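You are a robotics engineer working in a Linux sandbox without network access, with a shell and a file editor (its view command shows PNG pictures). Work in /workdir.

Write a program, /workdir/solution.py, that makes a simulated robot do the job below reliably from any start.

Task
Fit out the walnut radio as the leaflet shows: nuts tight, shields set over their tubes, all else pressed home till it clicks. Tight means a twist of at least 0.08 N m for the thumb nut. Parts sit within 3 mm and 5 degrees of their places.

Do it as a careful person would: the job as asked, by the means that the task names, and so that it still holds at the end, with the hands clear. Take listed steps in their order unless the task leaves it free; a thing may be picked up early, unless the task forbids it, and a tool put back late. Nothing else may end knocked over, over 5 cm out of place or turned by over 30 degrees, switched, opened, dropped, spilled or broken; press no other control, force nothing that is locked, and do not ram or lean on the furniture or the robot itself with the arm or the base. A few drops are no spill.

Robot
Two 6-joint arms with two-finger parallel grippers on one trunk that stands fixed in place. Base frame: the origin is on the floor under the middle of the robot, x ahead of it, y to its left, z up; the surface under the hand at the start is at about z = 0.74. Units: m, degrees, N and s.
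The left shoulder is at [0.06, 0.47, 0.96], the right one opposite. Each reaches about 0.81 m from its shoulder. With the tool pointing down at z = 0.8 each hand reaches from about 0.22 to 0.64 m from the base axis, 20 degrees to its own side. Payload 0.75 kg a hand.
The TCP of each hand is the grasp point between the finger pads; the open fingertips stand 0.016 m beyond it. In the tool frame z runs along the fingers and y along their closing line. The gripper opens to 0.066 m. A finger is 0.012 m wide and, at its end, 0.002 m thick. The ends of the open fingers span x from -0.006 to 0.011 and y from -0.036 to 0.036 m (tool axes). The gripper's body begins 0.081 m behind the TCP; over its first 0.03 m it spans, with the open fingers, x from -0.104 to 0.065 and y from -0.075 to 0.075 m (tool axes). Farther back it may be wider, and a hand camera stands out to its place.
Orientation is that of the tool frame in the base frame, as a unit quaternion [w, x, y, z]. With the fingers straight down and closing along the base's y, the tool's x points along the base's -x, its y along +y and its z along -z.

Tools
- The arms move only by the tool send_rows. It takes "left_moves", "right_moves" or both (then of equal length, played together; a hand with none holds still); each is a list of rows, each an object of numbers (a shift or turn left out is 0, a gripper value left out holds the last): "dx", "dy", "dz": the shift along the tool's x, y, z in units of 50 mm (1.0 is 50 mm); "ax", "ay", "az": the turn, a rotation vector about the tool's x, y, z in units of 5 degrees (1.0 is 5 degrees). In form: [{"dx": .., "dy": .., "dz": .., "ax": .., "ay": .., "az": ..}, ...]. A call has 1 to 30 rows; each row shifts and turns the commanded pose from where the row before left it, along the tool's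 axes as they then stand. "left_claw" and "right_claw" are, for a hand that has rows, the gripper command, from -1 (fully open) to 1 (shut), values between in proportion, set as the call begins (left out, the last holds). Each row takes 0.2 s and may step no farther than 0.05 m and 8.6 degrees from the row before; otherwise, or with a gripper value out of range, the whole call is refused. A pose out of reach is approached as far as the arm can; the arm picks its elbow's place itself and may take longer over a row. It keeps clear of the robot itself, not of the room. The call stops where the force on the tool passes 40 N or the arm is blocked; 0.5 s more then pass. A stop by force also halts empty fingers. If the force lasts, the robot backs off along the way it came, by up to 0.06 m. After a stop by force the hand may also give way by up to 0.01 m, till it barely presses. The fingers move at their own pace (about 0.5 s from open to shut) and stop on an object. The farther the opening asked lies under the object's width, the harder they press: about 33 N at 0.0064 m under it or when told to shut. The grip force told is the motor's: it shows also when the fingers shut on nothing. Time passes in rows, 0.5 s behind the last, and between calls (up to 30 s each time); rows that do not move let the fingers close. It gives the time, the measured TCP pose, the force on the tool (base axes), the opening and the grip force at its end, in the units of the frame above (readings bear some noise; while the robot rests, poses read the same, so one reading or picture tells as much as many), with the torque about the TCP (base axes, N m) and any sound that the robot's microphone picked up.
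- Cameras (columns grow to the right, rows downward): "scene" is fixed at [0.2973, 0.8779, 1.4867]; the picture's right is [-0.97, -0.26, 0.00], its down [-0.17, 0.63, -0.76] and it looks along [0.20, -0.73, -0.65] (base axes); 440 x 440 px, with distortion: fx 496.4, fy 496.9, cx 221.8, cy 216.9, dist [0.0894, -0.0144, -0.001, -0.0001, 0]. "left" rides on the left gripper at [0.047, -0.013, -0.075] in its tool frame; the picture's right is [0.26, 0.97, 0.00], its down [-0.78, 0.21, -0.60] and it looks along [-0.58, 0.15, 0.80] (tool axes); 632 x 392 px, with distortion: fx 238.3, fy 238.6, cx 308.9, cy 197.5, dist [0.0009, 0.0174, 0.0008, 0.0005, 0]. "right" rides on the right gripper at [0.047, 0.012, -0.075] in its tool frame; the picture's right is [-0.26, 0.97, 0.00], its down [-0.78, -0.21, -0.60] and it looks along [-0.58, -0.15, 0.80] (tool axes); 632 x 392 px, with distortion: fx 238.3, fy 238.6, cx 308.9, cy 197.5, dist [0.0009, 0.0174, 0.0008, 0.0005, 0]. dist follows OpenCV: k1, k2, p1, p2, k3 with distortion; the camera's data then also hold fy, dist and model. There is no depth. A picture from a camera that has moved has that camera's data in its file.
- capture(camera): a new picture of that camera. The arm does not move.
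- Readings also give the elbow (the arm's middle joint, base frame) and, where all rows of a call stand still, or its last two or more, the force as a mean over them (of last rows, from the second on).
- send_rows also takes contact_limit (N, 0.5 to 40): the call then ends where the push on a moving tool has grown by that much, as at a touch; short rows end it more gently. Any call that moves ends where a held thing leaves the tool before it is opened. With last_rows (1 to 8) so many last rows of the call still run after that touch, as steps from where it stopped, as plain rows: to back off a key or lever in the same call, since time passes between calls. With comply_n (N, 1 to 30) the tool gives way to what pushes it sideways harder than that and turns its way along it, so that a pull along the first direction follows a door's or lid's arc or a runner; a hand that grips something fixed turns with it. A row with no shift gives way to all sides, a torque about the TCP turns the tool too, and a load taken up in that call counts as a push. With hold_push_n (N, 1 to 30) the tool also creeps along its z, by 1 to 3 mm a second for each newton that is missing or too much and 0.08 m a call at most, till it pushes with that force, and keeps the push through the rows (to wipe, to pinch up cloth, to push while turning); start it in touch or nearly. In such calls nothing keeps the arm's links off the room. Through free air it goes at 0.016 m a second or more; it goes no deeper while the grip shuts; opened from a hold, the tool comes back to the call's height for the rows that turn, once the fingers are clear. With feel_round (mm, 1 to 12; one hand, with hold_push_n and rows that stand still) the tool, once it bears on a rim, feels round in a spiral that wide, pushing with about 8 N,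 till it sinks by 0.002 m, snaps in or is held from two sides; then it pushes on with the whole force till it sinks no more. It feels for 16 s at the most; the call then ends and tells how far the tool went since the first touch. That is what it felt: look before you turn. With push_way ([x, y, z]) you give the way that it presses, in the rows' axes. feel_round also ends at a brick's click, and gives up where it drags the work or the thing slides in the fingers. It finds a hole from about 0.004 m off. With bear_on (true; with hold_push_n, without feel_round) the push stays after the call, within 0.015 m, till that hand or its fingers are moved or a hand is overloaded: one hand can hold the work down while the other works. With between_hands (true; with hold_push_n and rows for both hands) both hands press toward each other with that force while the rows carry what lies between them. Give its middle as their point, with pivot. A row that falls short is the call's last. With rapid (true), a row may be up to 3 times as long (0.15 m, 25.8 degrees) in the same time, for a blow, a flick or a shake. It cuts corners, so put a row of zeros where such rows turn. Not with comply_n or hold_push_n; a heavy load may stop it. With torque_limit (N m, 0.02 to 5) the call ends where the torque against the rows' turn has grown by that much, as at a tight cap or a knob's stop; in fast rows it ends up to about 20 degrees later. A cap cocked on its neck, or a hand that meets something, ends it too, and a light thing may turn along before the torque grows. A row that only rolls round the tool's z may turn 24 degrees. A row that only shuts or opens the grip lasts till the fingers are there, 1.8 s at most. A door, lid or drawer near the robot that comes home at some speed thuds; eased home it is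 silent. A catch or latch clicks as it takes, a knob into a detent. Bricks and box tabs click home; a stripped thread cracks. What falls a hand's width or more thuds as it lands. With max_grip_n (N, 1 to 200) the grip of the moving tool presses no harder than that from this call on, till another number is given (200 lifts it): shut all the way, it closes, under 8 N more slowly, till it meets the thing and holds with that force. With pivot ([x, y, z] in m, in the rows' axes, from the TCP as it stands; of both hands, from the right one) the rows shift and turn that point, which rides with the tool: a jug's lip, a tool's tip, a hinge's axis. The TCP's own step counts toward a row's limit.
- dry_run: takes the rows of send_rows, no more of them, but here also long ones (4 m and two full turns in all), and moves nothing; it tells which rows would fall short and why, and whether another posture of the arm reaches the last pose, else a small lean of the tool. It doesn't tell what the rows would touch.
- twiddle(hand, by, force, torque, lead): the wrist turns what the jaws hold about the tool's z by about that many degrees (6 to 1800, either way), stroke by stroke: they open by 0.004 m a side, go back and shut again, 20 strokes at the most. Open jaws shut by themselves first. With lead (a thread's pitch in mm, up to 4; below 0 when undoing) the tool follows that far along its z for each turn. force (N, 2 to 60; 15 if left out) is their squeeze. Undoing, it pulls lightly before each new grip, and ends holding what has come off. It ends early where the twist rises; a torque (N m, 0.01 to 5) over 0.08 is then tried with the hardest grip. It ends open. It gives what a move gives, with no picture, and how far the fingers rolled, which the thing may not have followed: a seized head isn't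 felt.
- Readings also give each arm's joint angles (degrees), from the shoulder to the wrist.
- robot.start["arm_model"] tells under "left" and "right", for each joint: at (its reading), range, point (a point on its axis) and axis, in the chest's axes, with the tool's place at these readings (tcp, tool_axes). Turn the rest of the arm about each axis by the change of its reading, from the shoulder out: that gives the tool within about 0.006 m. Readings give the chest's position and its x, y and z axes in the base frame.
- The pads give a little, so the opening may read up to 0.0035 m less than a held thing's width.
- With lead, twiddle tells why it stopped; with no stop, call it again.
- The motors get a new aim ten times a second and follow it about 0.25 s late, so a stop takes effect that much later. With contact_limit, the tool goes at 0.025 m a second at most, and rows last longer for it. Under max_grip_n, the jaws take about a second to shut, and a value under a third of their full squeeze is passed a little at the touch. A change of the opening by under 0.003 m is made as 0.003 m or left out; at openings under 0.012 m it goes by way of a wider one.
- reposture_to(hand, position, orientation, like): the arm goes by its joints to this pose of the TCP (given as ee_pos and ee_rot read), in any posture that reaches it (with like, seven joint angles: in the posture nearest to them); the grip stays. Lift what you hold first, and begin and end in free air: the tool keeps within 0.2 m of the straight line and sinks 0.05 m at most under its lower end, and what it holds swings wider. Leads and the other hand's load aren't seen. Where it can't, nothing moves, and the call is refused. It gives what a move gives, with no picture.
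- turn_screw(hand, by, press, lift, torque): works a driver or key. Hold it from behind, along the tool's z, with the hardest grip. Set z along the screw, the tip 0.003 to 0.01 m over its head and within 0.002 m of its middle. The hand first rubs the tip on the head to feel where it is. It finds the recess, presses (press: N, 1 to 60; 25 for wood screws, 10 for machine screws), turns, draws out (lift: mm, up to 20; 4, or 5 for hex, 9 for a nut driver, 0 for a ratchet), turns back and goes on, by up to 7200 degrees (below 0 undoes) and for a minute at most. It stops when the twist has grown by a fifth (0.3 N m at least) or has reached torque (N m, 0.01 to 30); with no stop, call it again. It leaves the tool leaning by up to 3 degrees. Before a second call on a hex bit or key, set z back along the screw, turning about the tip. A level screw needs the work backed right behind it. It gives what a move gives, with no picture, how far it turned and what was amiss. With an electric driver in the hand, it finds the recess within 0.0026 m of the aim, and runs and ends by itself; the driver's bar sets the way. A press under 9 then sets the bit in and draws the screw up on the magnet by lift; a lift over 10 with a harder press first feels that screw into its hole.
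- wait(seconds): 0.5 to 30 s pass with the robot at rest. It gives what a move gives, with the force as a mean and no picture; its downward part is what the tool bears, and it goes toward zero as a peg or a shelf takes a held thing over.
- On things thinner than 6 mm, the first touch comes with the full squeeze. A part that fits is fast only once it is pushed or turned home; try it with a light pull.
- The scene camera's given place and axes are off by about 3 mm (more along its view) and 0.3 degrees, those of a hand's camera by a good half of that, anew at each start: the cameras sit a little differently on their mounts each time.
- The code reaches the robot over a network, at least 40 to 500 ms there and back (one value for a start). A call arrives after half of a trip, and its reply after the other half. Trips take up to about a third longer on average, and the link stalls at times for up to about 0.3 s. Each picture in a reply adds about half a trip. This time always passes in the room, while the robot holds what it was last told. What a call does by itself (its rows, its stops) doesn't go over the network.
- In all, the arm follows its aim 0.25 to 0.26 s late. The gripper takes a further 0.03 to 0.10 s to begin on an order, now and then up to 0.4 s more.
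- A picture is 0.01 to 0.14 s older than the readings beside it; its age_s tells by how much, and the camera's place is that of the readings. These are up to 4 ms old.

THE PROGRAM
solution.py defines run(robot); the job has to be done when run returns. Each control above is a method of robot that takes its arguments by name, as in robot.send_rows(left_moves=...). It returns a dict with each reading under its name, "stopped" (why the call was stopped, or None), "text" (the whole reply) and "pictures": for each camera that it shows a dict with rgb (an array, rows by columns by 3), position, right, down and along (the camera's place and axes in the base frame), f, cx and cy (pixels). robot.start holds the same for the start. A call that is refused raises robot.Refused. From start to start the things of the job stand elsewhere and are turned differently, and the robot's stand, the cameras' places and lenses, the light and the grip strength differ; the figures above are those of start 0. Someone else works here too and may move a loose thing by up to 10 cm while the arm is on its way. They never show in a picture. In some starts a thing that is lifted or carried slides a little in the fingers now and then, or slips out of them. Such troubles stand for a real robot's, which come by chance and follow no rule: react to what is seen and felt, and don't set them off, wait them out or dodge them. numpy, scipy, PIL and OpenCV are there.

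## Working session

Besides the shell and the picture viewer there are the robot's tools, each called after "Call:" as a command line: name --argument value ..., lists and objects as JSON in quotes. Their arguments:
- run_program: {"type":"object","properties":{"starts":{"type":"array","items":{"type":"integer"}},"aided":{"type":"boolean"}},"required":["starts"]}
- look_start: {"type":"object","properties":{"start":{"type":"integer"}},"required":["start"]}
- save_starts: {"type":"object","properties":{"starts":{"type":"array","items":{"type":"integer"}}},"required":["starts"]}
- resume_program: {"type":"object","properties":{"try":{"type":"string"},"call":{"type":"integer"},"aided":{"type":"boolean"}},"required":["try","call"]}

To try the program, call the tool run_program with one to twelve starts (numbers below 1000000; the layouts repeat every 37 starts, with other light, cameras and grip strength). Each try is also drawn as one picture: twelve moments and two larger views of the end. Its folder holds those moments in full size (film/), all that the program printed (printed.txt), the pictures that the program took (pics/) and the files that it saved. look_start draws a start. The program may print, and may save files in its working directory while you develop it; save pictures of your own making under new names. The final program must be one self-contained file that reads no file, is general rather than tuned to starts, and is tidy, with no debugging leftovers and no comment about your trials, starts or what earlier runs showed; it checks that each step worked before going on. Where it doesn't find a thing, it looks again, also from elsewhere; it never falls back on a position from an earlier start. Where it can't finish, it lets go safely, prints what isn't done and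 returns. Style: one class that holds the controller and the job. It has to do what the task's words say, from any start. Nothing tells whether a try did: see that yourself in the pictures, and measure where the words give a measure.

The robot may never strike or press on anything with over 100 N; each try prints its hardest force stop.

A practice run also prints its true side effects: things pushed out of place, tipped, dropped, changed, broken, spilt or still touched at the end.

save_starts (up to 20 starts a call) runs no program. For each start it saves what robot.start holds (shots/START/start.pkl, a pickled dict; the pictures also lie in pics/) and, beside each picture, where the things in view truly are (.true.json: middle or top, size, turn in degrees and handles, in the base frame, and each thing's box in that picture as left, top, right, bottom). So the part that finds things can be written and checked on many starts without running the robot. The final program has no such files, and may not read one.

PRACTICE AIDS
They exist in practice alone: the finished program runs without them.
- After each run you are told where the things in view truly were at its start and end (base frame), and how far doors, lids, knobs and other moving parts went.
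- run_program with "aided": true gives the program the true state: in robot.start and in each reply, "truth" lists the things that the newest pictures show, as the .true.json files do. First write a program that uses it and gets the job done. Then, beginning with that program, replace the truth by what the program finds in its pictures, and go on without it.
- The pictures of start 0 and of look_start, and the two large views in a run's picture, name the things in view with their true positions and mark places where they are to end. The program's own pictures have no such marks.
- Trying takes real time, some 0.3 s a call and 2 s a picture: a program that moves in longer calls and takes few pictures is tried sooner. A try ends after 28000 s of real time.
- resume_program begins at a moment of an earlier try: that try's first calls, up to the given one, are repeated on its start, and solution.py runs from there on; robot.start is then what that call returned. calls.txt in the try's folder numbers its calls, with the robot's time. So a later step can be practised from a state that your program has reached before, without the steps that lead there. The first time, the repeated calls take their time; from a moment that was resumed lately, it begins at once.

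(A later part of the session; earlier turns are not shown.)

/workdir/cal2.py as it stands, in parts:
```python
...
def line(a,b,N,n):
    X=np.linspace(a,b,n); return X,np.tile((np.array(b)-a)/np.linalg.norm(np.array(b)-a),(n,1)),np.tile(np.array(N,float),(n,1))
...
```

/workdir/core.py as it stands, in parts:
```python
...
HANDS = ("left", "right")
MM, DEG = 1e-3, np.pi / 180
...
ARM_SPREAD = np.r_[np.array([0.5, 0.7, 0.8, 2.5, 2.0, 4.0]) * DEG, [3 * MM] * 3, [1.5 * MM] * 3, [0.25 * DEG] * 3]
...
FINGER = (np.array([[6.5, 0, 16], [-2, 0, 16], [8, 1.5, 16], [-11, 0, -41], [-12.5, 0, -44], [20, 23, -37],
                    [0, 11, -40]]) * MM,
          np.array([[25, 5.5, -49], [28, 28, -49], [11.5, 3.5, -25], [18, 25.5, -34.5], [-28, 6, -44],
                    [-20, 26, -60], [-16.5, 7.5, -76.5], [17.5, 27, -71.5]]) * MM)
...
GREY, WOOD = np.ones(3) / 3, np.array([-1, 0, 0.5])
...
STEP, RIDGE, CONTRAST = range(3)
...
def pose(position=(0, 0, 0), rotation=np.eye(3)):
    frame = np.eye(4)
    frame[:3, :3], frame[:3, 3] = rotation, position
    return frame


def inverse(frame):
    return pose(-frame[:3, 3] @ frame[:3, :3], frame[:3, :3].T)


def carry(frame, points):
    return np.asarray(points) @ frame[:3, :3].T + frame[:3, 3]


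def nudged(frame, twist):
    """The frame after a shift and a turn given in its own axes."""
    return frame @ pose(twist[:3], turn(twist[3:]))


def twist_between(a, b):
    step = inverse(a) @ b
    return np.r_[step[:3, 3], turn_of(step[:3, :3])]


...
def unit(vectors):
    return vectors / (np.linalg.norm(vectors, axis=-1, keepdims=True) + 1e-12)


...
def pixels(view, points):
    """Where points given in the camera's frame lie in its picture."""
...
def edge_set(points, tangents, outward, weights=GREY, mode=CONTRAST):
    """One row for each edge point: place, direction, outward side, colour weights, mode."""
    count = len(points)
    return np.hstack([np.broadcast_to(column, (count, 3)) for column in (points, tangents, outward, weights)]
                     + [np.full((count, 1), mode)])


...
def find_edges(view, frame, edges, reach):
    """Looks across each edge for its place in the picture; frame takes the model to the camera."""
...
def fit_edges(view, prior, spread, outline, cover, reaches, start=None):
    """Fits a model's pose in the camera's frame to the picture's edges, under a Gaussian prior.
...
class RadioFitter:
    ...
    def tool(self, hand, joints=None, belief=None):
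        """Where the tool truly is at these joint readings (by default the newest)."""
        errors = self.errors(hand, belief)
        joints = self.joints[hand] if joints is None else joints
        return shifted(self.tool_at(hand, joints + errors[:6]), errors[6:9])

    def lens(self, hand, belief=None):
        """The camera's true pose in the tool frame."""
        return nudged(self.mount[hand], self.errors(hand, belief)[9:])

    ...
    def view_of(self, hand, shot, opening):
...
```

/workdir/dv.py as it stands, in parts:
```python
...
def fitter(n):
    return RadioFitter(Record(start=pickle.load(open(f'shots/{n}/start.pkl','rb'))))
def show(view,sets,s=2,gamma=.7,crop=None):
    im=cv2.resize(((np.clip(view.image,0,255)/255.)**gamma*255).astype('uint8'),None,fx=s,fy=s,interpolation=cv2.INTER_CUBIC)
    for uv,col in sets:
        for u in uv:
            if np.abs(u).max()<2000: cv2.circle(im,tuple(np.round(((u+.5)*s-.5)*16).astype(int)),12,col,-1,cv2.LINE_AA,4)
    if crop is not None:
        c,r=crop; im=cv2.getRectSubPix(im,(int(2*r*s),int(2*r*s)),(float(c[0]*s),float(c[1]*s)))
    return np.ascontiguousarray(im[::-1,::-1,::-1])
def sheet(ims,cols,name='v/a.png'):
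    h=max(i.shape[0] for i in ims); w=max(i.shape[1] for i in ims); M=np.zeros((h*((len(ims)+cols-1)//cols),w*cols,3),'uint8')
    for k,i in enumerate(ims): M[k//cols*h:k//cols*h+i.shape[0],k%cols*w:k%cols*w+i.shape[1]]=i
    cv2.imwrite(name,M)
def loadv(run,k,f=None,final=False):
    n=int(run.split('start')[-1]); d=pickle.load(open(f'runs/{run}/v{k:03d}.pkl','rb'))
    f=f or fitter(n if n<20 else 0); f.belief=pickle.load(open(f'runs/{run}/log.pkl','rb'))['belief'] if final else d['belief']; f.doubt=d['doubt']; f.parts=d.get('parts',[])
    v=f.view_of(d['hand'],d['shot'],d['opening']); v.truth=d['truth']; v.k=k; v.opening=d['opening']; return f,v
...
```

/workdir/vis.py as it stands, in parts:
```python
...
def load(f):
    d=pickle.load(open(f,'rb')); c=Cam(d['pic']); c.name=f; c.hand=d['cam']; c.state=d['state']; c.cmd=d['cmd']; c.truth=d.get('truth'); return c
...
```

Call:
run_program --starts '[1,5]' --aided true

```text
start 1: the program ran to its end; ended at 569 s after 198 calls; force stops 0; side effects: none; picture: runs/014_start1/film.png
truly, at the start (base frame, m): walnut radio middle [0.492, 0.038, 0.78], turned -90.0 degrees; tube shield middle [0.645, 0.237, 0.79], turned -79.0 degrees; tube shield middle [0.647, 0.329, 0.79], turned -114.0 degrees; thumb nut middle [0.584, -0.274, 0.747], turned -112.0 degrees; thumb nut middle [0.614, -0.345, 0.747], turned -61.0 degrees; radio tube middle [0.478, 0.321, 0.791], turned -95.0 degrees; radio tube middle [0.548, 0.316, 0.791], turned -95.0 degrees; radio tube middle [0.473, 0.251, 0.791], turned -95.0 degrees; radio tube middle [0.543, 0.246, 0.791], turned -95.0 degrees; red coil middle [0.694, 0.424, 0.771], turned -78.0 degrees; green coil middle [0.44, 0.41, 0.771], turned -85.0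 degrees; yellow coil middle [0.532, 0.484, 0.771], turned -119.0 degrees; tuning dial middle [0.334, -0.133, 0.752], turned -100.0 degrees; tuning dial middle [0.37, -0.268, 0.752], turned -56.0 degrees; small knob middle [0.449, -0.169, 0.752], turned -73.0 degrees; small knob middle [0.524, -0.205, 0.752], turned -118.0 degrees
truly, at the end (base frame, m): walnut radio middle [0.492, 0.038, 0.78], turned -90.0 degrees; tube shield middle [0.645, 0.237, 0.79], turned -79.0 degrees; tube shield middle [0.647, 0.329, 0.79], turned -114.0 degrees; thumb nut middle [0.584, -0.274, 0.747], turned -112.0 degrees; thumb nut middle [0.614, -0.345, 0.747], turned -61.0 degrees; radio tube middle [0.478, 0.321, 0.791], turned -95.0 degrees; radio tube middle [0.548, 0.316, 0.791], turned -95.0 degrees; radio tube middle [0.473, 0.251, 0.791], turned -95.0 degrees; radio tube middle [0.543, 0.246, 0.791], turned -95.0 degrees; red coil middle [0.694, 0.424, 0.771], turned -78.0 degrees; green coil middle [0.44, 0.41, 0.771], turned -85.0 degrees; yellow coil middle [0.532, 0.484, 0.771], turned -119.0 degrees; tuning dial middle [0.334, -0.133, 0.752], turned -100.0 degrees; tuning dial middle [0.37, -0.268, 0.752], turned -56.0 degrees; small knob middle [0.449, -0.169, 0.752], turned -73.0 degrees; small knob middle [0.524, -0.205, 0.752], turned -118.0 degrees
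0 0 [-0.76  0.08 -0.19] [1.29 0.61 2.97]
0 1 [ 0.    0.31 -1.02] [1.11 0.97 2.65]
0 2 [ 0.23 -0.05 -0.73] [1.1  0.72 2.55]
0 3 [-0.09  0.39 -1.06] [0.69 0.75 1.66]
0 4 [ 0.04 -0.23 -1.04] [0.86 0.52 4.43]
0 5 [ 0.35 -0.21  0.62] [0.88 0.7  1.92]
drift [ 0.22 -0.01  0.45] [0.24 0.09 0.28]
1 0 [1.85 0.3  1.33] [4.16 0.51 1.46]
1 1 [1.44 0.07 0.75] [3.49 0.9  0.71]
1 2 [ 1.32  0.28 -0.17] [3.03 0.81 2.07]
1 3 [0.73 0.21 0.54] [2.46 0.51 3.67]
1 4 [0.55 0.1  0.98] [1.4  0.65 1.88]
1 5 [ 0.38 -0.33  0.3 ] [0.91 0.52 1.11]
drift [-0.39  0.14 -0.84] [0.14 0.1  0.35]
2 0 [ 0.3  -0.26  0.43] [1.25 0.7  1.96]
2 1 [-0.47  0.06 -0.21] [0.53 0.85 1.68]
2 2 [ 0.24 -0.24 -0.19] [1.12 0.49 1.65]
2 3 [ 0.33  0.11 -0.32] [0.96 0.49 1.09]
2 4 [ 0.17  0.06 -0.36] [0.84 0.58 1.47]
2 5 [ 0.3   0.01 -0.57] [0.68 0.87 1.58]
drift [0.02 0.01 0.25] [0.21 0.09 0.33]

start 5: the program ran to its end; ended at 487 s after 198 calls; force stops 0; side effects: none; picture: runs/014_start5/film.png
truly, at the start (base frame, m): walnut radio middle [0.519, 0.043, 0.78], turned -94.0 degrees; tube shield middle [0.676, 0.265, 0.79], turned -87.0 degrees; tube shield middle [0.644, 0.393, 0.79], turned -69.0 degrees; thumb nut middle [0.547, -0.265, 0.747], turned -82.0 degrees; thumb nut middle [0.558, -0.334, 0.747], turned -62.0 degrees; radio tube middle [0.429, 0.365, 0.791], turned -88.0 degrees; radio tube middle [0.499, 0.368, 0.791], turned -88.0 degrees; radio tube middle [0.432, 0.295, 0.791], turned -88.0 degrees; radio tube middle [0.502, 0.298, 0.791], turned -88.0 degrees; red coil middle [0.733, 0.439, 0.771], turned -57.0 degrees; green coil middle [0.359, 0.399, 0.771], turned -116.0 degrees; yellow coil middle [0.495, 0.451, 0.771], turned -128.0 degrees; tuning dial middle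 [0.329, -0.086, 0.752], turned -108.0 degrees; tuning dial middle [0.436, -0.2, 0.752], turned -129.0 degrees; small knob middle [0.515, -0.166, 0.752], turned -88.0 degrees; small knob middle [0.503, -0.274, 0.752], turned -88.0 degrees
truly, at the end (base frame, m): walnut radio middle [0.519, 0.043, 0.78], turned -94.0 degrees; tube shield middle [0.676, 0.265, 0.79], turned -87.0 degrees; tube shield middle [0.644, 0.393, 0.79], turned -69.0 degrees; thumb nut middle [0.547, -0.265, 0.747], turned -82.0 degrees; thumb nut middle [0.558, -0.334, 0.747], turned -62.0 degrees; radio tube middle [0.429, 0.365, 0.791], turned -88.0 degrees; radio tube middle [0.499, 0.368, 0.791], turned -88.0 degrees; radio tube middle [0.432, 0.295, 0.791], turned -88.0 degrees; radio tube middle [0.502, 0.298, 0.791], turned -88.0 degrees; red coil middle [0.733, 0.439, 0.771], turned -57.0 degrees; green coil middle [0.359, 0.399, 0.771], turned -116.0 degrees; yellow coil middle [0.495, 0.451, 0.771], turned -128.0 degrees; tuning dial middle [0.329, -0.086, 0.752], turned -108.0 degrees; tuning dial middle [0.436, -0.2, 0.752], turned -129.0 degrees; small knob middle [0.515, -0.166, 0.752], turned -88.0 degrees; small knob middle [0.503, -0.274, 0.752], turned -88.0 degrees
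0 0 [-0.63  0.32 -0.76] [1.63 0.79 2.53]
0 1 [-0.54 -0.11 -1.57] [0.76 0.91 4.83]
0 2 [-0.13  0.07 -0.84] [1.03 1.19 1.84]
0 3 [ 0.06 -0.24 -0.16] [0.75 0.65 2.06]
0 4 [ 0.15  0.19 -1.32] [0.7  1.07 3.3 ]
0 5 [0.48 0.3  0.34] [1.1  1.23 2.39]
drift [ 0.23 -0.08  0.3 ] [0.1  0.13 0.19]
1 0 [-0.19  0.39 -0.86] [1.14 1.41 2.03]
1 1 [0.76 0.12 0.7 ] [0.8  0.6  0.72]
1 2 [-0.94  0.09 -1.9 ] [1.26 1.3  2.46]
1 3 [0.52 0.59 1.16] [1.31 0.58 1.88]
1 4 [ 0.58 -0.2   1.08] [0.94 0.88 1.24]
1 5 [-0.08 -0.34 -0.3 ] [1.38 0.82 1.07]
drift [-0.46  0.07 -0.79] [0.25 0.14 0.23]
2 0 [ 0.01 -0.02 -1.29] [0.67 1.01 2.5 ]
2 1 [-0.25 -0.54  0.82] [1.   0.47 1.98]
2 2 [ 0.43 -0.18  0.67] [0.83 0.71 1.04]
2 3 [ 0.33 -0.23  0.09] [0.75 0.59 0.75]
2 4 [ 0.29 -0.21 -0.28] [0.64 0.52 1.28]
2 5 [-0.14 -0.18 -0.18] [0.93 0.72 1.41]
drift [ 0.16 -0.06  0.23] [0.26 0.12 0.28]
```

```bash
cd /workdir; python3 - <<'E'
from dv import *
np.set_printoptions(precision=2)
L=pickle.load(open('runs/014_start5/sys.pkl','rb'))
for l in L[:36]+L[72:90]:
    print(l['var'],l['it'],'g',(l['g']/DEG).round() if l['it']==0 else '','lag',(l['c']-l['q'])/DEG,'err',(l['q']-l['g'])/DEG,l['e'].round(1))
E
```

```text
0 0 g [-29.  42.  52.   8.  61. -17.] lag [-0.13 -1.4  -0.73  0.17 -0.17 -0.39] err [ 0.13  0.5   0.13 -0.17  0.07  0.39] [-0.9  1.  -6.6]
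0 1 g  lag [-0.2  -0.97 -0.87  0.12 -0.04 -0.12] err [ 0.12 -0.29  0.18 -0.1  -0.08  0.06] [-0.3  1.   2. ]
0 2 g  lag [-0.17 -1.72  0.01  0.29 -0.27 -0.45] err [ 0.02  0.67 -0.83 -0.25  0.17  0.39] [ 2.1 -0.5 -2.2]
0 3 g  lag [-0.12 -1.38 -0.04  0.25 -0.02 -0.07] err [-0.04 -0.14 -0.2  -0.17 -0.12 -0.05] [ 1.2 -0.9  3. ]
0 4 g  lag [-0.03 -1.24 -0.13  0.03 -0.26  0.08] err [-0.11 -0.18  0.03  0.07  0.15 -0.2 ] [-0.4 -0.9  1.6]
0 5 g  lag [-0.12 -1.23  0.39  0.15 -0.82 -0.5 ] err [ 0.04 -0.07 -0.51 -0.06  0.68  0.41] [-0.3  0.4  3.1]
1 0 g [-28.  10. 104.  -1.  48.   3.] lag [ 0.06 -0.62  0.12  0.14  0.21 -0.12] err [ 0.01 -0.03  0.41  0.11 -0.33  0.07] [-1.1  0.4 -1.9]
1 1 g  lag [ 0.23 -0.42  0.15  0.09  0.17  0.08] err [-0.17 -0.2   0.1   0.14 -0.2  -0.14] [ 0.2 -1.   1.2]
1 2 g  lag [ 0.03 -0.39 -0.2  -0.18  0.2   0.06] err [ 0.13 -0.09  0.37  0.4  -0.18 -0.1 ] [-1.4  2.  -1.3]
1 3 g  lag [-0.06 -0.33 -0.17  0.35  0.27 -0.39] err [ 0.14 -0.09  0.08 -0.19 -0.21  0.37] [0.3 0.7 0.4]
1 4 g  lag [-0.17 -0.29 -0.25  0.39  0.35 -0.49] err [ 0.17 -0.07  0.1  -0.21 -0.24  0.41] [0.3 0.9 0.2]
1 5 g  lag [-0.03 -0.28 -0.25  0.34  0.29 -0.25] err [-0.07 -0.03  0.04 -0.13 -0.11  0.11] [ 0.2 -0.9  0.1]
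2 0 g [-50.  25.  82.   3.  43.  -6.] lag [-0.22 -0.95 -0.66  0.42  0.09 -0.63] err [-0.01  0.06  0.12 -0.34 -0.09  0.38] [-0.3 -1.  -1.2]
2 1 g  lag [-0.09 -1.01 -0.45  0.19 -0.11 -0.43] err [-0.13  0.08 -0.17 -0.05  0.13  0.12] [ 0.4 -1.4  0.1]
2 2 g  lag [-0.23 -1.   -0.55  0.27  0.16 -0.32] err [ 0.08  0.01  0.05 -0.13 -0.17 -0.01] [ 0.3  0.5 -0.1]
2 3 g  lag [-0.21 -1.01 -0.35  0.06 -0.16 -0.39] err [ 0.01  0.02 -0.19  0.11  0.15  0.06] [0.4 0.4 0.8]
2 4 g  lag [-0.11 -0.96 -0.68  0.2   0.2  -0.27] err [-0.08 -0.02  0.15 -0.06 -0.25 -0.07] [ 0.1 -1.  -0.3]
2 5 g  lag [-0.19 -0.99 -0.67  0.24 -0.04 -0.49] err [-0.01  0.    0.03 -0.09 -0.    0.15] [-0.1 -0.3 -0.2]
0 0 g [-22.   8. 106.   5.  36.  -9.] lag [-0.11 -0.99 -0.37  0.06 -0.18 -0.18] err [-0.08  0.   -0.27  0.1   0.13 -0.18] [ 1.  -0.4  1.6]
0 1 g  lag [-0.2  -0.93 -0.43  0.25 -0.12 -0.53] err [ 0.05 -0.06 -0.02 -0.11  0.04  0.2 ] [-0.   0.3  0.6]
0 2 g  lag [-0.04 -1.09 -0.53 -0.1  -0.23 -0.22] err [-0.13  0.15  0.1   0.26  0.14 -0.14] [-1.  -0.6 -2. ]
0 3 g  lag [-0.05 -0.91 -0.4  -0.08 -0.12  0.01] err [-0.05 -0.14 -0.11  0.2  -0.   -0.35] [ 0.6 -0.   1.9]
0 4 g  lag [ 0.06 -1.1  -0.37 -0.37 -0.21  0.23] err [-0.13  0.15 -0.06  0.46  0.09 -0.52] [ 0.1 -0.2 -0.9]
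0 5 g  lag [-0.16 -0.94 -0.65 -0.46 -0.04  0.5 ] err [ 0.17 -0.11  0.27  0.49 -0.11 -0.71] [-1.1  2.3 -0.5]
1 0 g [-35.  36.  68.   1.  44.  -1.] lag [ 0.   -0.92  0.17  0.34 -0.27 -0.38] err [ 0.08  0.55 -0.45 -0.24  0.35  0.38] [ 0.5  0.2 -3.5]
1 1 g  lag [-0.01 -0.67  0.19  0.29  0.01 -0.55] err [ 0.04 -0.09 -0.15 -0.15 -0.02  0.49] [0.8 0.1 2.1]
1 2 g  lag [ 0.05 -0.76 -0.4   0.37  0.4  -0.37] err [-0.05  0.07  0.54 -0.21 -0.41  0.24] [-1.3 -1.  -3.7]
1 3 g  lag [ 0.02 -0.73  0.25  0.28 -0.12 -0.48] err [ 0.02 -0.01 -0.48 -0.09  0.22  0.31] [ 1.5 -0.   3. ]
1 4 g  lag [ 0.07 -0.73  0.09  0.24  0.1  -0.16] err [-0.05 -0.01  0.01 -0.03 -0.06 -0.06] [ 0.1 -0.6  0.1]
1 5 g  lag [ 0.12 -0.81  0.14  0.32  0.03 -0.29] err [-0.07  0.08 -0.05 -0.11  0.03  0.08] [ 0.  -1.  -0.6]
2 0 g [-36.  16.  98.  -7.  28.  11.] lag [ 0.05 -1.31 -0.38 -0.14 -0.13 -0.28] err [-0.12 -0.08  0.21  0.21 -0.02 -0.04] [-1.  -0.8 -0.7]
2 1 g  lag [ 0.01 -1.19 -0.03  0.16 -0.15 -0.26] err [-0.01 -0.14 -0.29 -0.12  0.01 -0.05] [ 1.5 -0.3  3.3]
2 2 g  lag [ 0.04 -1.09 -0.16 -0.69 -0.2   0.84] err [-0.03 -0.14  0.04  0.75  0.06 -1.15] [-0.4  0.8  0.8]
2 3 g  lag [-0.   -1.21 -0.09 -0.43 -0.06  0.63] err [ 0.03  0.08 -0.05  0.38 -0.08 -0.79] [ 0.4  0.9 -0.3]
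2 4 g  lag [-0.   -1.23 -0.17 -0.46  0.05  0.4 ] err [ 0.01  0.05  0.03  0.41 -0.19 -0.44] [ 0.3  0.8 -0.3]
2 5 g  lag [ 0.13 -1.18 -0.16 -0.18 -0.07  0.13] err [-0.11 -0.   -0.01  0.13 -0.03 -0.1 ] [ 0.1 -0.9  0.1]
0 0 g [ 14.  30.  82.  18.  35. -30.] lag [-0.08 -1.13 -0.28  0.11 -0.07 -0.15] err [ 0.08  0.23 -0.32 -0.11 -0.03  0.15] [ 1.3  0.6 -0.2]
0 1 g  lag [ 0.01 -1.35 -0.31  0.3  -0.23 -0.19] err [-0.06  0.29 -0.07 -0.29  0.14  0.17] [-0.4 -1.  -2.9]
0 2 g  lag [-0.06 -1.09 -0.34 -0.04 -0.49  0.24] err [ 0.05 -0.17  0.01  0.1   0.36 -0.29] [-0.9  1.   1.1]
0 3 g  lag [-0.05 -1.17 -0.39  0.54 -0.22 -0.37] err [ 0.    0.03  0.06 -0.5   0.    0.37] [-0.5 -0.8 -1. ]
0 4 g  lag [-0.07 -1.06 -0.24  0.18 -0.58 -0.21] err [ 0.03 -0.11 -0.13 -0.06  0.36  0.15] [-0.3  0.6  1.3]
0 5 g  lag [ 0.   -1.21 -0.07  0.35 -0.27 -0.28] err [-0.07  0.12 -0.21 -0.22 -0.04  0.2 ] [ 1.  -1.1  0.1]
1 0 g [42. 31. 75. -9. 37. 14.] lag [ 0.07 -0.7  -0.07  0.01 -0.17  0.03] err [ 0.08  0.12  0.24  0.3   0.07 -0.04] [-1.3  1.4 -3.3]
1 1 g  lag [ 0.12 -0.57 -0.13  0.03  0.03 -0.21] err [-0.02 -0.09  0.13  0.24 -0.14  0.21] [-0.1  0.3  0.3]
1 2 g  lag [ 0.01 -0.51  0.01  0.57  0.03 -0.45] err [ 0.1  -0.08 -0.1  -0.33 -0.11  0.41] [0.8 0.5 1.9]
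1 3 g  lag [ 0.07 -0.44 -0.71  0.34  0.24 -0.35] err [-0.02 -0.1   0.69 -0.06 -0.3   0.25] [-2.2 -0.2 -3.2]
1 4 g  lag [ 0.22 -0.38 -0.21  0.37  0.13 -0.35] err [-0.16 -0.08 -0.29 -0.08 -0.11  0.21] [ 1.6 -1.8  3.2]
1 5 g  lag [ 0.4  -0.46 -0.24 -0.13  0.27  0.08] err [-0.24  0.05 -0.05  0.44 -0.23 -0.25] [ 0.7 -1.6  0.2]
2 0 g [35. 43. 46.  1. 80. -8.] lag [ 0.1  -2.06 -0.04 -0.04 -0.54  0.13] err [ 0.03  1.02 -0.52  0.13  0.45 -0.36] [-0.   0.8 -7.6]
2 1 g  lag [ 0.18 -1.06 -0.65 -0.12 -0.07  0.24] err [-0.07 -0.68  0.45  0.18 -0.14 -0.41] [-0.9 -0.1  4.4]
2 2 g  lag [ 0.06 -1.24 -0.2   0.12 -0.2   0.06] err [ 0.09 -0.02 -0.31 -0.08  0.03 -0.17] [1.  0.7 2.1]
2 3 g  lag [ 0.13 -1.36 -0.08  0.02 -0.06  0.12] err [-0.04  0.11 -0.43  0.02 -0.12 -0.21] [ 1.9 -0.3  1.6]
2 4 g  lag [ 0.13 -1.31 -0.28  0.06 -0.04  0.04] err [-0.03 -0.02  0.07 -0.02 -0.14 -0.09] [ 0.3 -0.4 -0.1]
2 5 g  lag [ 0.15 -1.59  0.63  0.08 -0.57  0.14] err [-0.03  0.26 -0.88 -0.04  0.42 -0.18] [ 1.6 -0.4  2.3]
```

```bash
cd /workdir; ls runs/014_start1/film runs/014_start1/pics | head -8; cat > t5.py <<'E'
from dv import *
ims=[]
box=np.array([[x,y,z] for x in (-104,65) for y in (-75,75) for z in (-81,-111)])*MM
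for n in range(20):
    f=fitter(n); sh=f.state['pictures']['scene']
    v=Record(image=sh['rgb'].astype('float32'),focal=np.array([sh['f'],sh['fy']]),centre=np.array([sh['cx'],sh['cy']]),dist=np.array(sh['dist']))
    C=pose(sh['position'],np.array([sh['right'],sh['down'],sh['along']]).T)
    for h in HANDS:
        F=inverse(C)@f.tool(h); c=pixels(v,carry(F,np.array([-.01,0,-.09])))
        if (c>75).all() and (c<365).all():
            d=carry(F,np.zeros(3))[2]; r=80/d; s=190/r
            im=cv2.resize(cv2.getRectSubPix(((v.image/255)**.5*255).astype('uint8'),(int(2*r),int(2*r)),tuple(map(float,c))),(380,380),interpolation=cv2.INTER_CUBIC)[...,::-1].copy()
            u=((pixels(v,carry(F,box))-c)*s+190).astype(int)
            for i in range(8):
                for j in (1,2,4):
                    if not i&j: cv2.line(im,tuple(u[i]),tuple(u[i+j]),(0,255,0) if i<4 else (0,255,255),1)
            ims.append(im)
print(len(ims)); sheet(ims[:8],4)
E
python3 t5.py
```

```text
runs/014_start1/film:
00_0s.png
01_25s.png
02_54s.png
03_79s.png
04_106s.png
05_137s.png
06_184s.png
26
```

View /workdir/v/a.png

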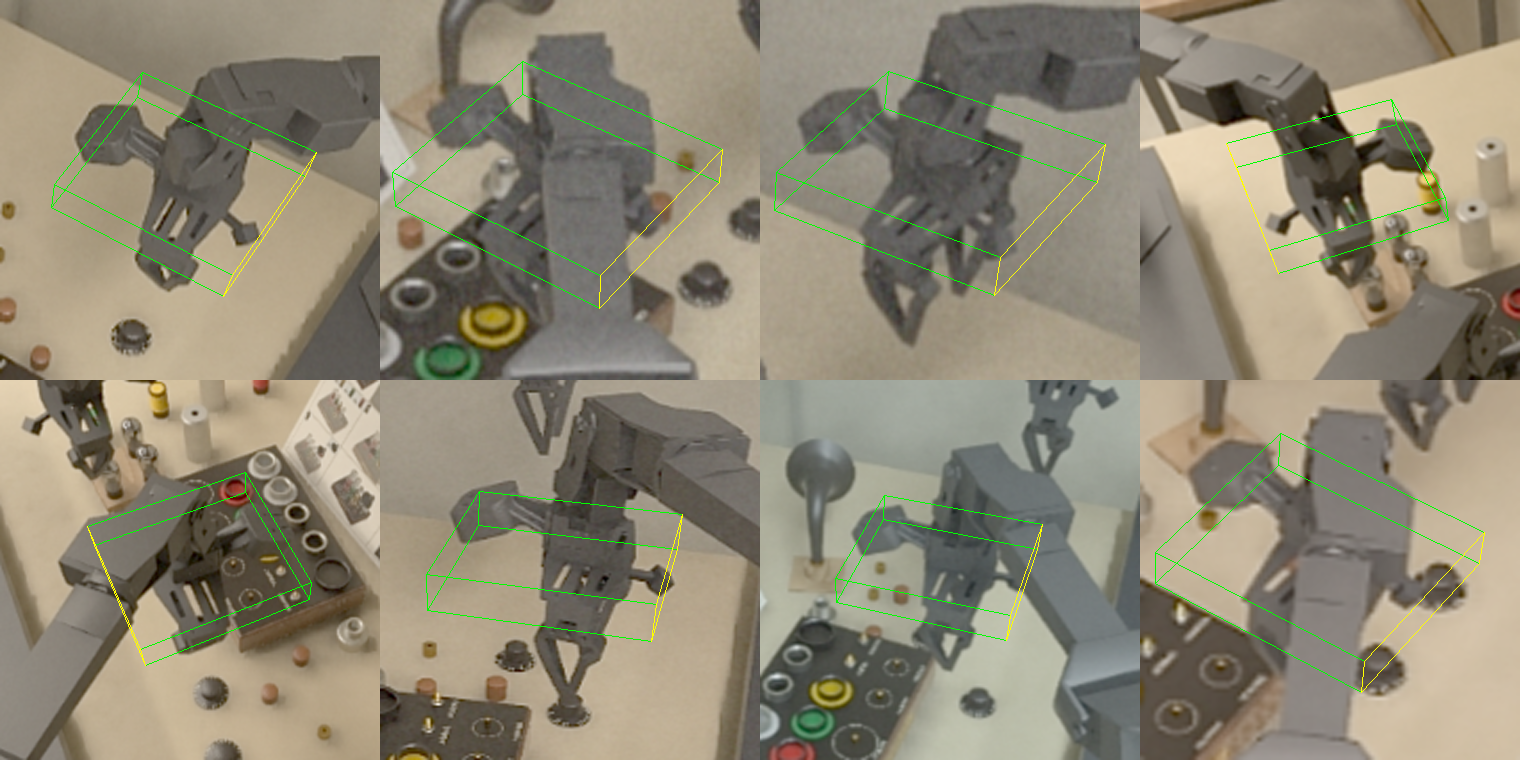

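```bash
cd /workdir; cat > t5.py <<'E'
from dv import *
ims=[]
for k in (25,14,27,35):
    f,v=loadv('013_start1',k); L=inverse(f.lens(v.hand)); sets=[]
    for sd in (1,-1):
        P=np.vstack([np.linspace(FINGER[0][i],FINGER[0][j],12) for i,j in ((0,1),(1,3),(0,2))]+[np.linspace((.0065,0,.016),(.0065,0,.026),6)]); P=(P+(0,v.opening/2,0))*(1,sd,1); sets.append((pixels(v,carry(L,P)),(0,255,0)))
    ims.append(show(v,sets,2.5 if k!=25 else 1.25,gamma=.5,crop=(pixels(v,carry(L,np.array([0,0,.012]))),70 if k!=25 else 140)))
sheet(ims,4)
E
python3 t5.py
```

```text
(no output)
```

View /workdir/v/a.png

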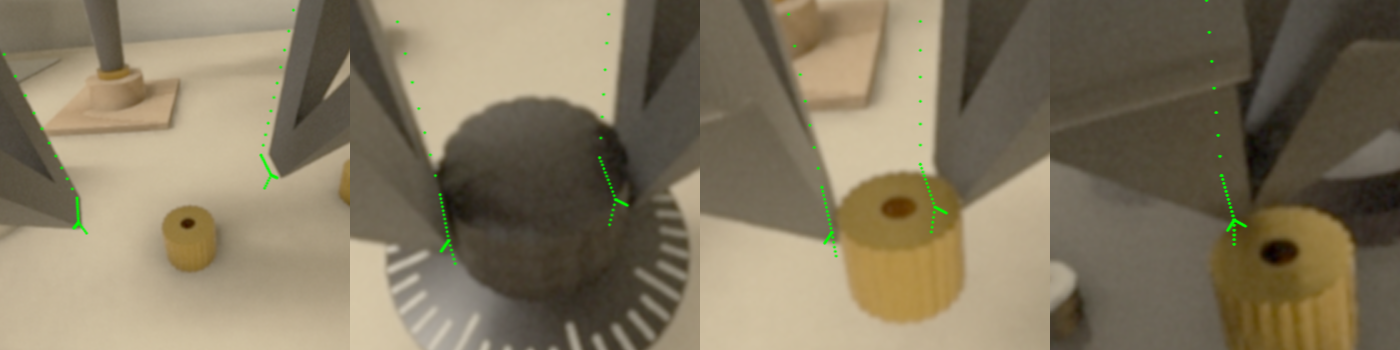

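```bash
cd /workdir; cat > fing2.py <<'E'
from dv import *
from scipy.optimize import least_squares
# finger edge model: tip corner a (camera side), b (far side), c end of the far edge, d end of the outer edge, e start of outer edge
def model(p,opening=.066):
    b,c,e,d=p.reshape(4,3); E=[]
    for sd in (1,-1):
        for s,t,out,n in ((b,c,(-1,-1,0),14),(e,d,(1,1,1),14),(b+(1.5,0,0),np.r_[e[0]-2.5,b[1:]],(0,-1,1),4)):
            P=(np.linspace(s,t,n+2)[1:-1]*MM+(0,opening/2,0))*(1,sd,1); E.append(edge_set(P,unit((t-s)*(1,sd,1)),unit(np.array(out)*(1.,sd,1)),-GREY,STEP))
    return np.vstack(E)
p=np.array([-2,0,16,-7.4,0,-18,8,1.5,16,15,14,-15.]); V=[]
for n in range(20):
    f=fitter(n)
    for h in HANDS: v=f.view_of(h,f.state['pictures'][h],.066); v.L=inverse(f.lens(h)); v.F=v.L; V.append(v)
sp=np.diag(ARM_SPREAD[9:]**2)
def spread(v):
    J=np.array([twist_between(v.L,inverse(nudged(inverse(v.L),s))) for s in np.diag(ARM_SPREAD[9:])]); return J.T@J
for it in range(8):
    E=model(p); D=[]
    for v in V:
        r=fit_edges(v,v.L,spread(v),lambda e:E,v.fingers*0,(12,10,6,4,3,2)); v.r=r
        if r.share>.6:
            fo,ac,tr=find_edges(v,r.frame,E,3); D.append((v,fo,ac,tr))
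    # model update with each view's pose solved again
    mean=np.mean([twist_between(v.L,v.r.frame)*((1,1,1,1,1,1)) for v,*_ in D],0)
    p0=p.copy(); r=least_squares(lambda q:np.r_[np.concatenate([((pixels(v,carry(nudged(v.r.frame,-mean),model(q)[:,:3]))-fo)*ac).sum(1)*tr for v,fo,ac,tr in D]),(q-p0)*1.5],p,loss='soft_l1'); p=r.x
    T=np.array([twist_between(inverse(v.L),inverse(v.r.frame)) for v,*_ in D])*[1e3,1e3,1e3,57,57,57]
    print(len(D),np.mean([v.r.share for v,*_ in D]).round(2),p.round(1),T.mean(0).round(1),T.std(0).round(1))
E=model(p); sheet([show(v,[(pixels(v,carry(v.r.frame,E[:,:3])),(0,255,0))],1.2,gamma=.5,crop=((310,170),165)) for v in V[2:8]],3); print([round(float(v.r.share),2) for v in V])
E
python3 fing2.py
```

```text
23 0.7 [ -1.4  -0.1  16.4  -9.5   1.8  -8.5   8.4   1.5  16.5  14.8  14.2 -14.4] [-0.3  0.4 -0.3 -0.1  0.1  0.2] [1.3 0.9 1.7 0.1 0.2 0.2]
27 0.8 [ -1.5   0.1  16.5  -9.9   2.3  -8.    8.3   1.8  16.7  14.7  14.4 -14.1] [-0.1  0.   0.6  0.   0.   0.1] [1.  0.9 1.9 0.1 0.1 0.1]
27 0.8 [ -1.8   0.2  16.9 -10.3   2.5  -7.7   8.1   2.2  17.   14.5  14.8 -13.8] [-0.1  0.1  0.1  0.  -0.   0.1] [1.  0.9 1.9 0.1 0.1 0.1]
27 0.8 [ -2.    0.4  17.3 -10.6   2.7  -7.4   8.    2.6  17.2  14.3  15.3 -13.6] [-0.   0.1  0.   0.  -0.   0.1] [1.  0.9 1.9 0.1 0.1 0.1]
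27 0.79 [ -2.2   0.5  17.7 -10.9   2.9  -7.2   7.8   2.9  17.4  14.1  15.7 -13.3] [-0.   0.1  0.   0.  -0.   0.1] [1.  0.9 2.  0.1 0.1 0.1]
27 0.79 [ -2.4   0.6  18.  -11.2   3.   -7.    7.7   3.2  17.6  13.9  16.1 -13.1] [-0.   0.   0.   0.  -0.   0.1] [1.  0.9 2.  0.1 0.1 0.1]
27 0.79 [ -2.5   0.7  18.3 -11.4   3.2  -6.8   7.6   3.5  17.8  13.8  16.5 -12.9] [-0.   0.   0.   0.  -0.   0.1] [1.  1.  2.  0.1 0.1 0.1]
27 0.79 [ -2.7   0.8  18.5 -11.6   3.3  -6.6   7.4   3.8  18.   13.6  16.8 -12.7] [ 0.   0.   0.   0.  -0.   0.1] [1.  1.  2.  0.1 0.1 0.1]
[0.75, 0.75, 0.94, 0.67, 0.44, 0.53, 0.67, 0.55, 0.47, 0.88, 0.53, 0.69, 0.7, 0.8, 0.53, 0.67, 0.55, 0.88, 0.5, 0.59, 0.67, 0.77, 0.81, 0.88, 0.72, 0.78, 0.5, 0.88, 0.84, 0.72, 0.75, 0.81, 0.52, 0.91, 0.44, 0.89, 0.72, 0.92, 0.5, 0.89]
```

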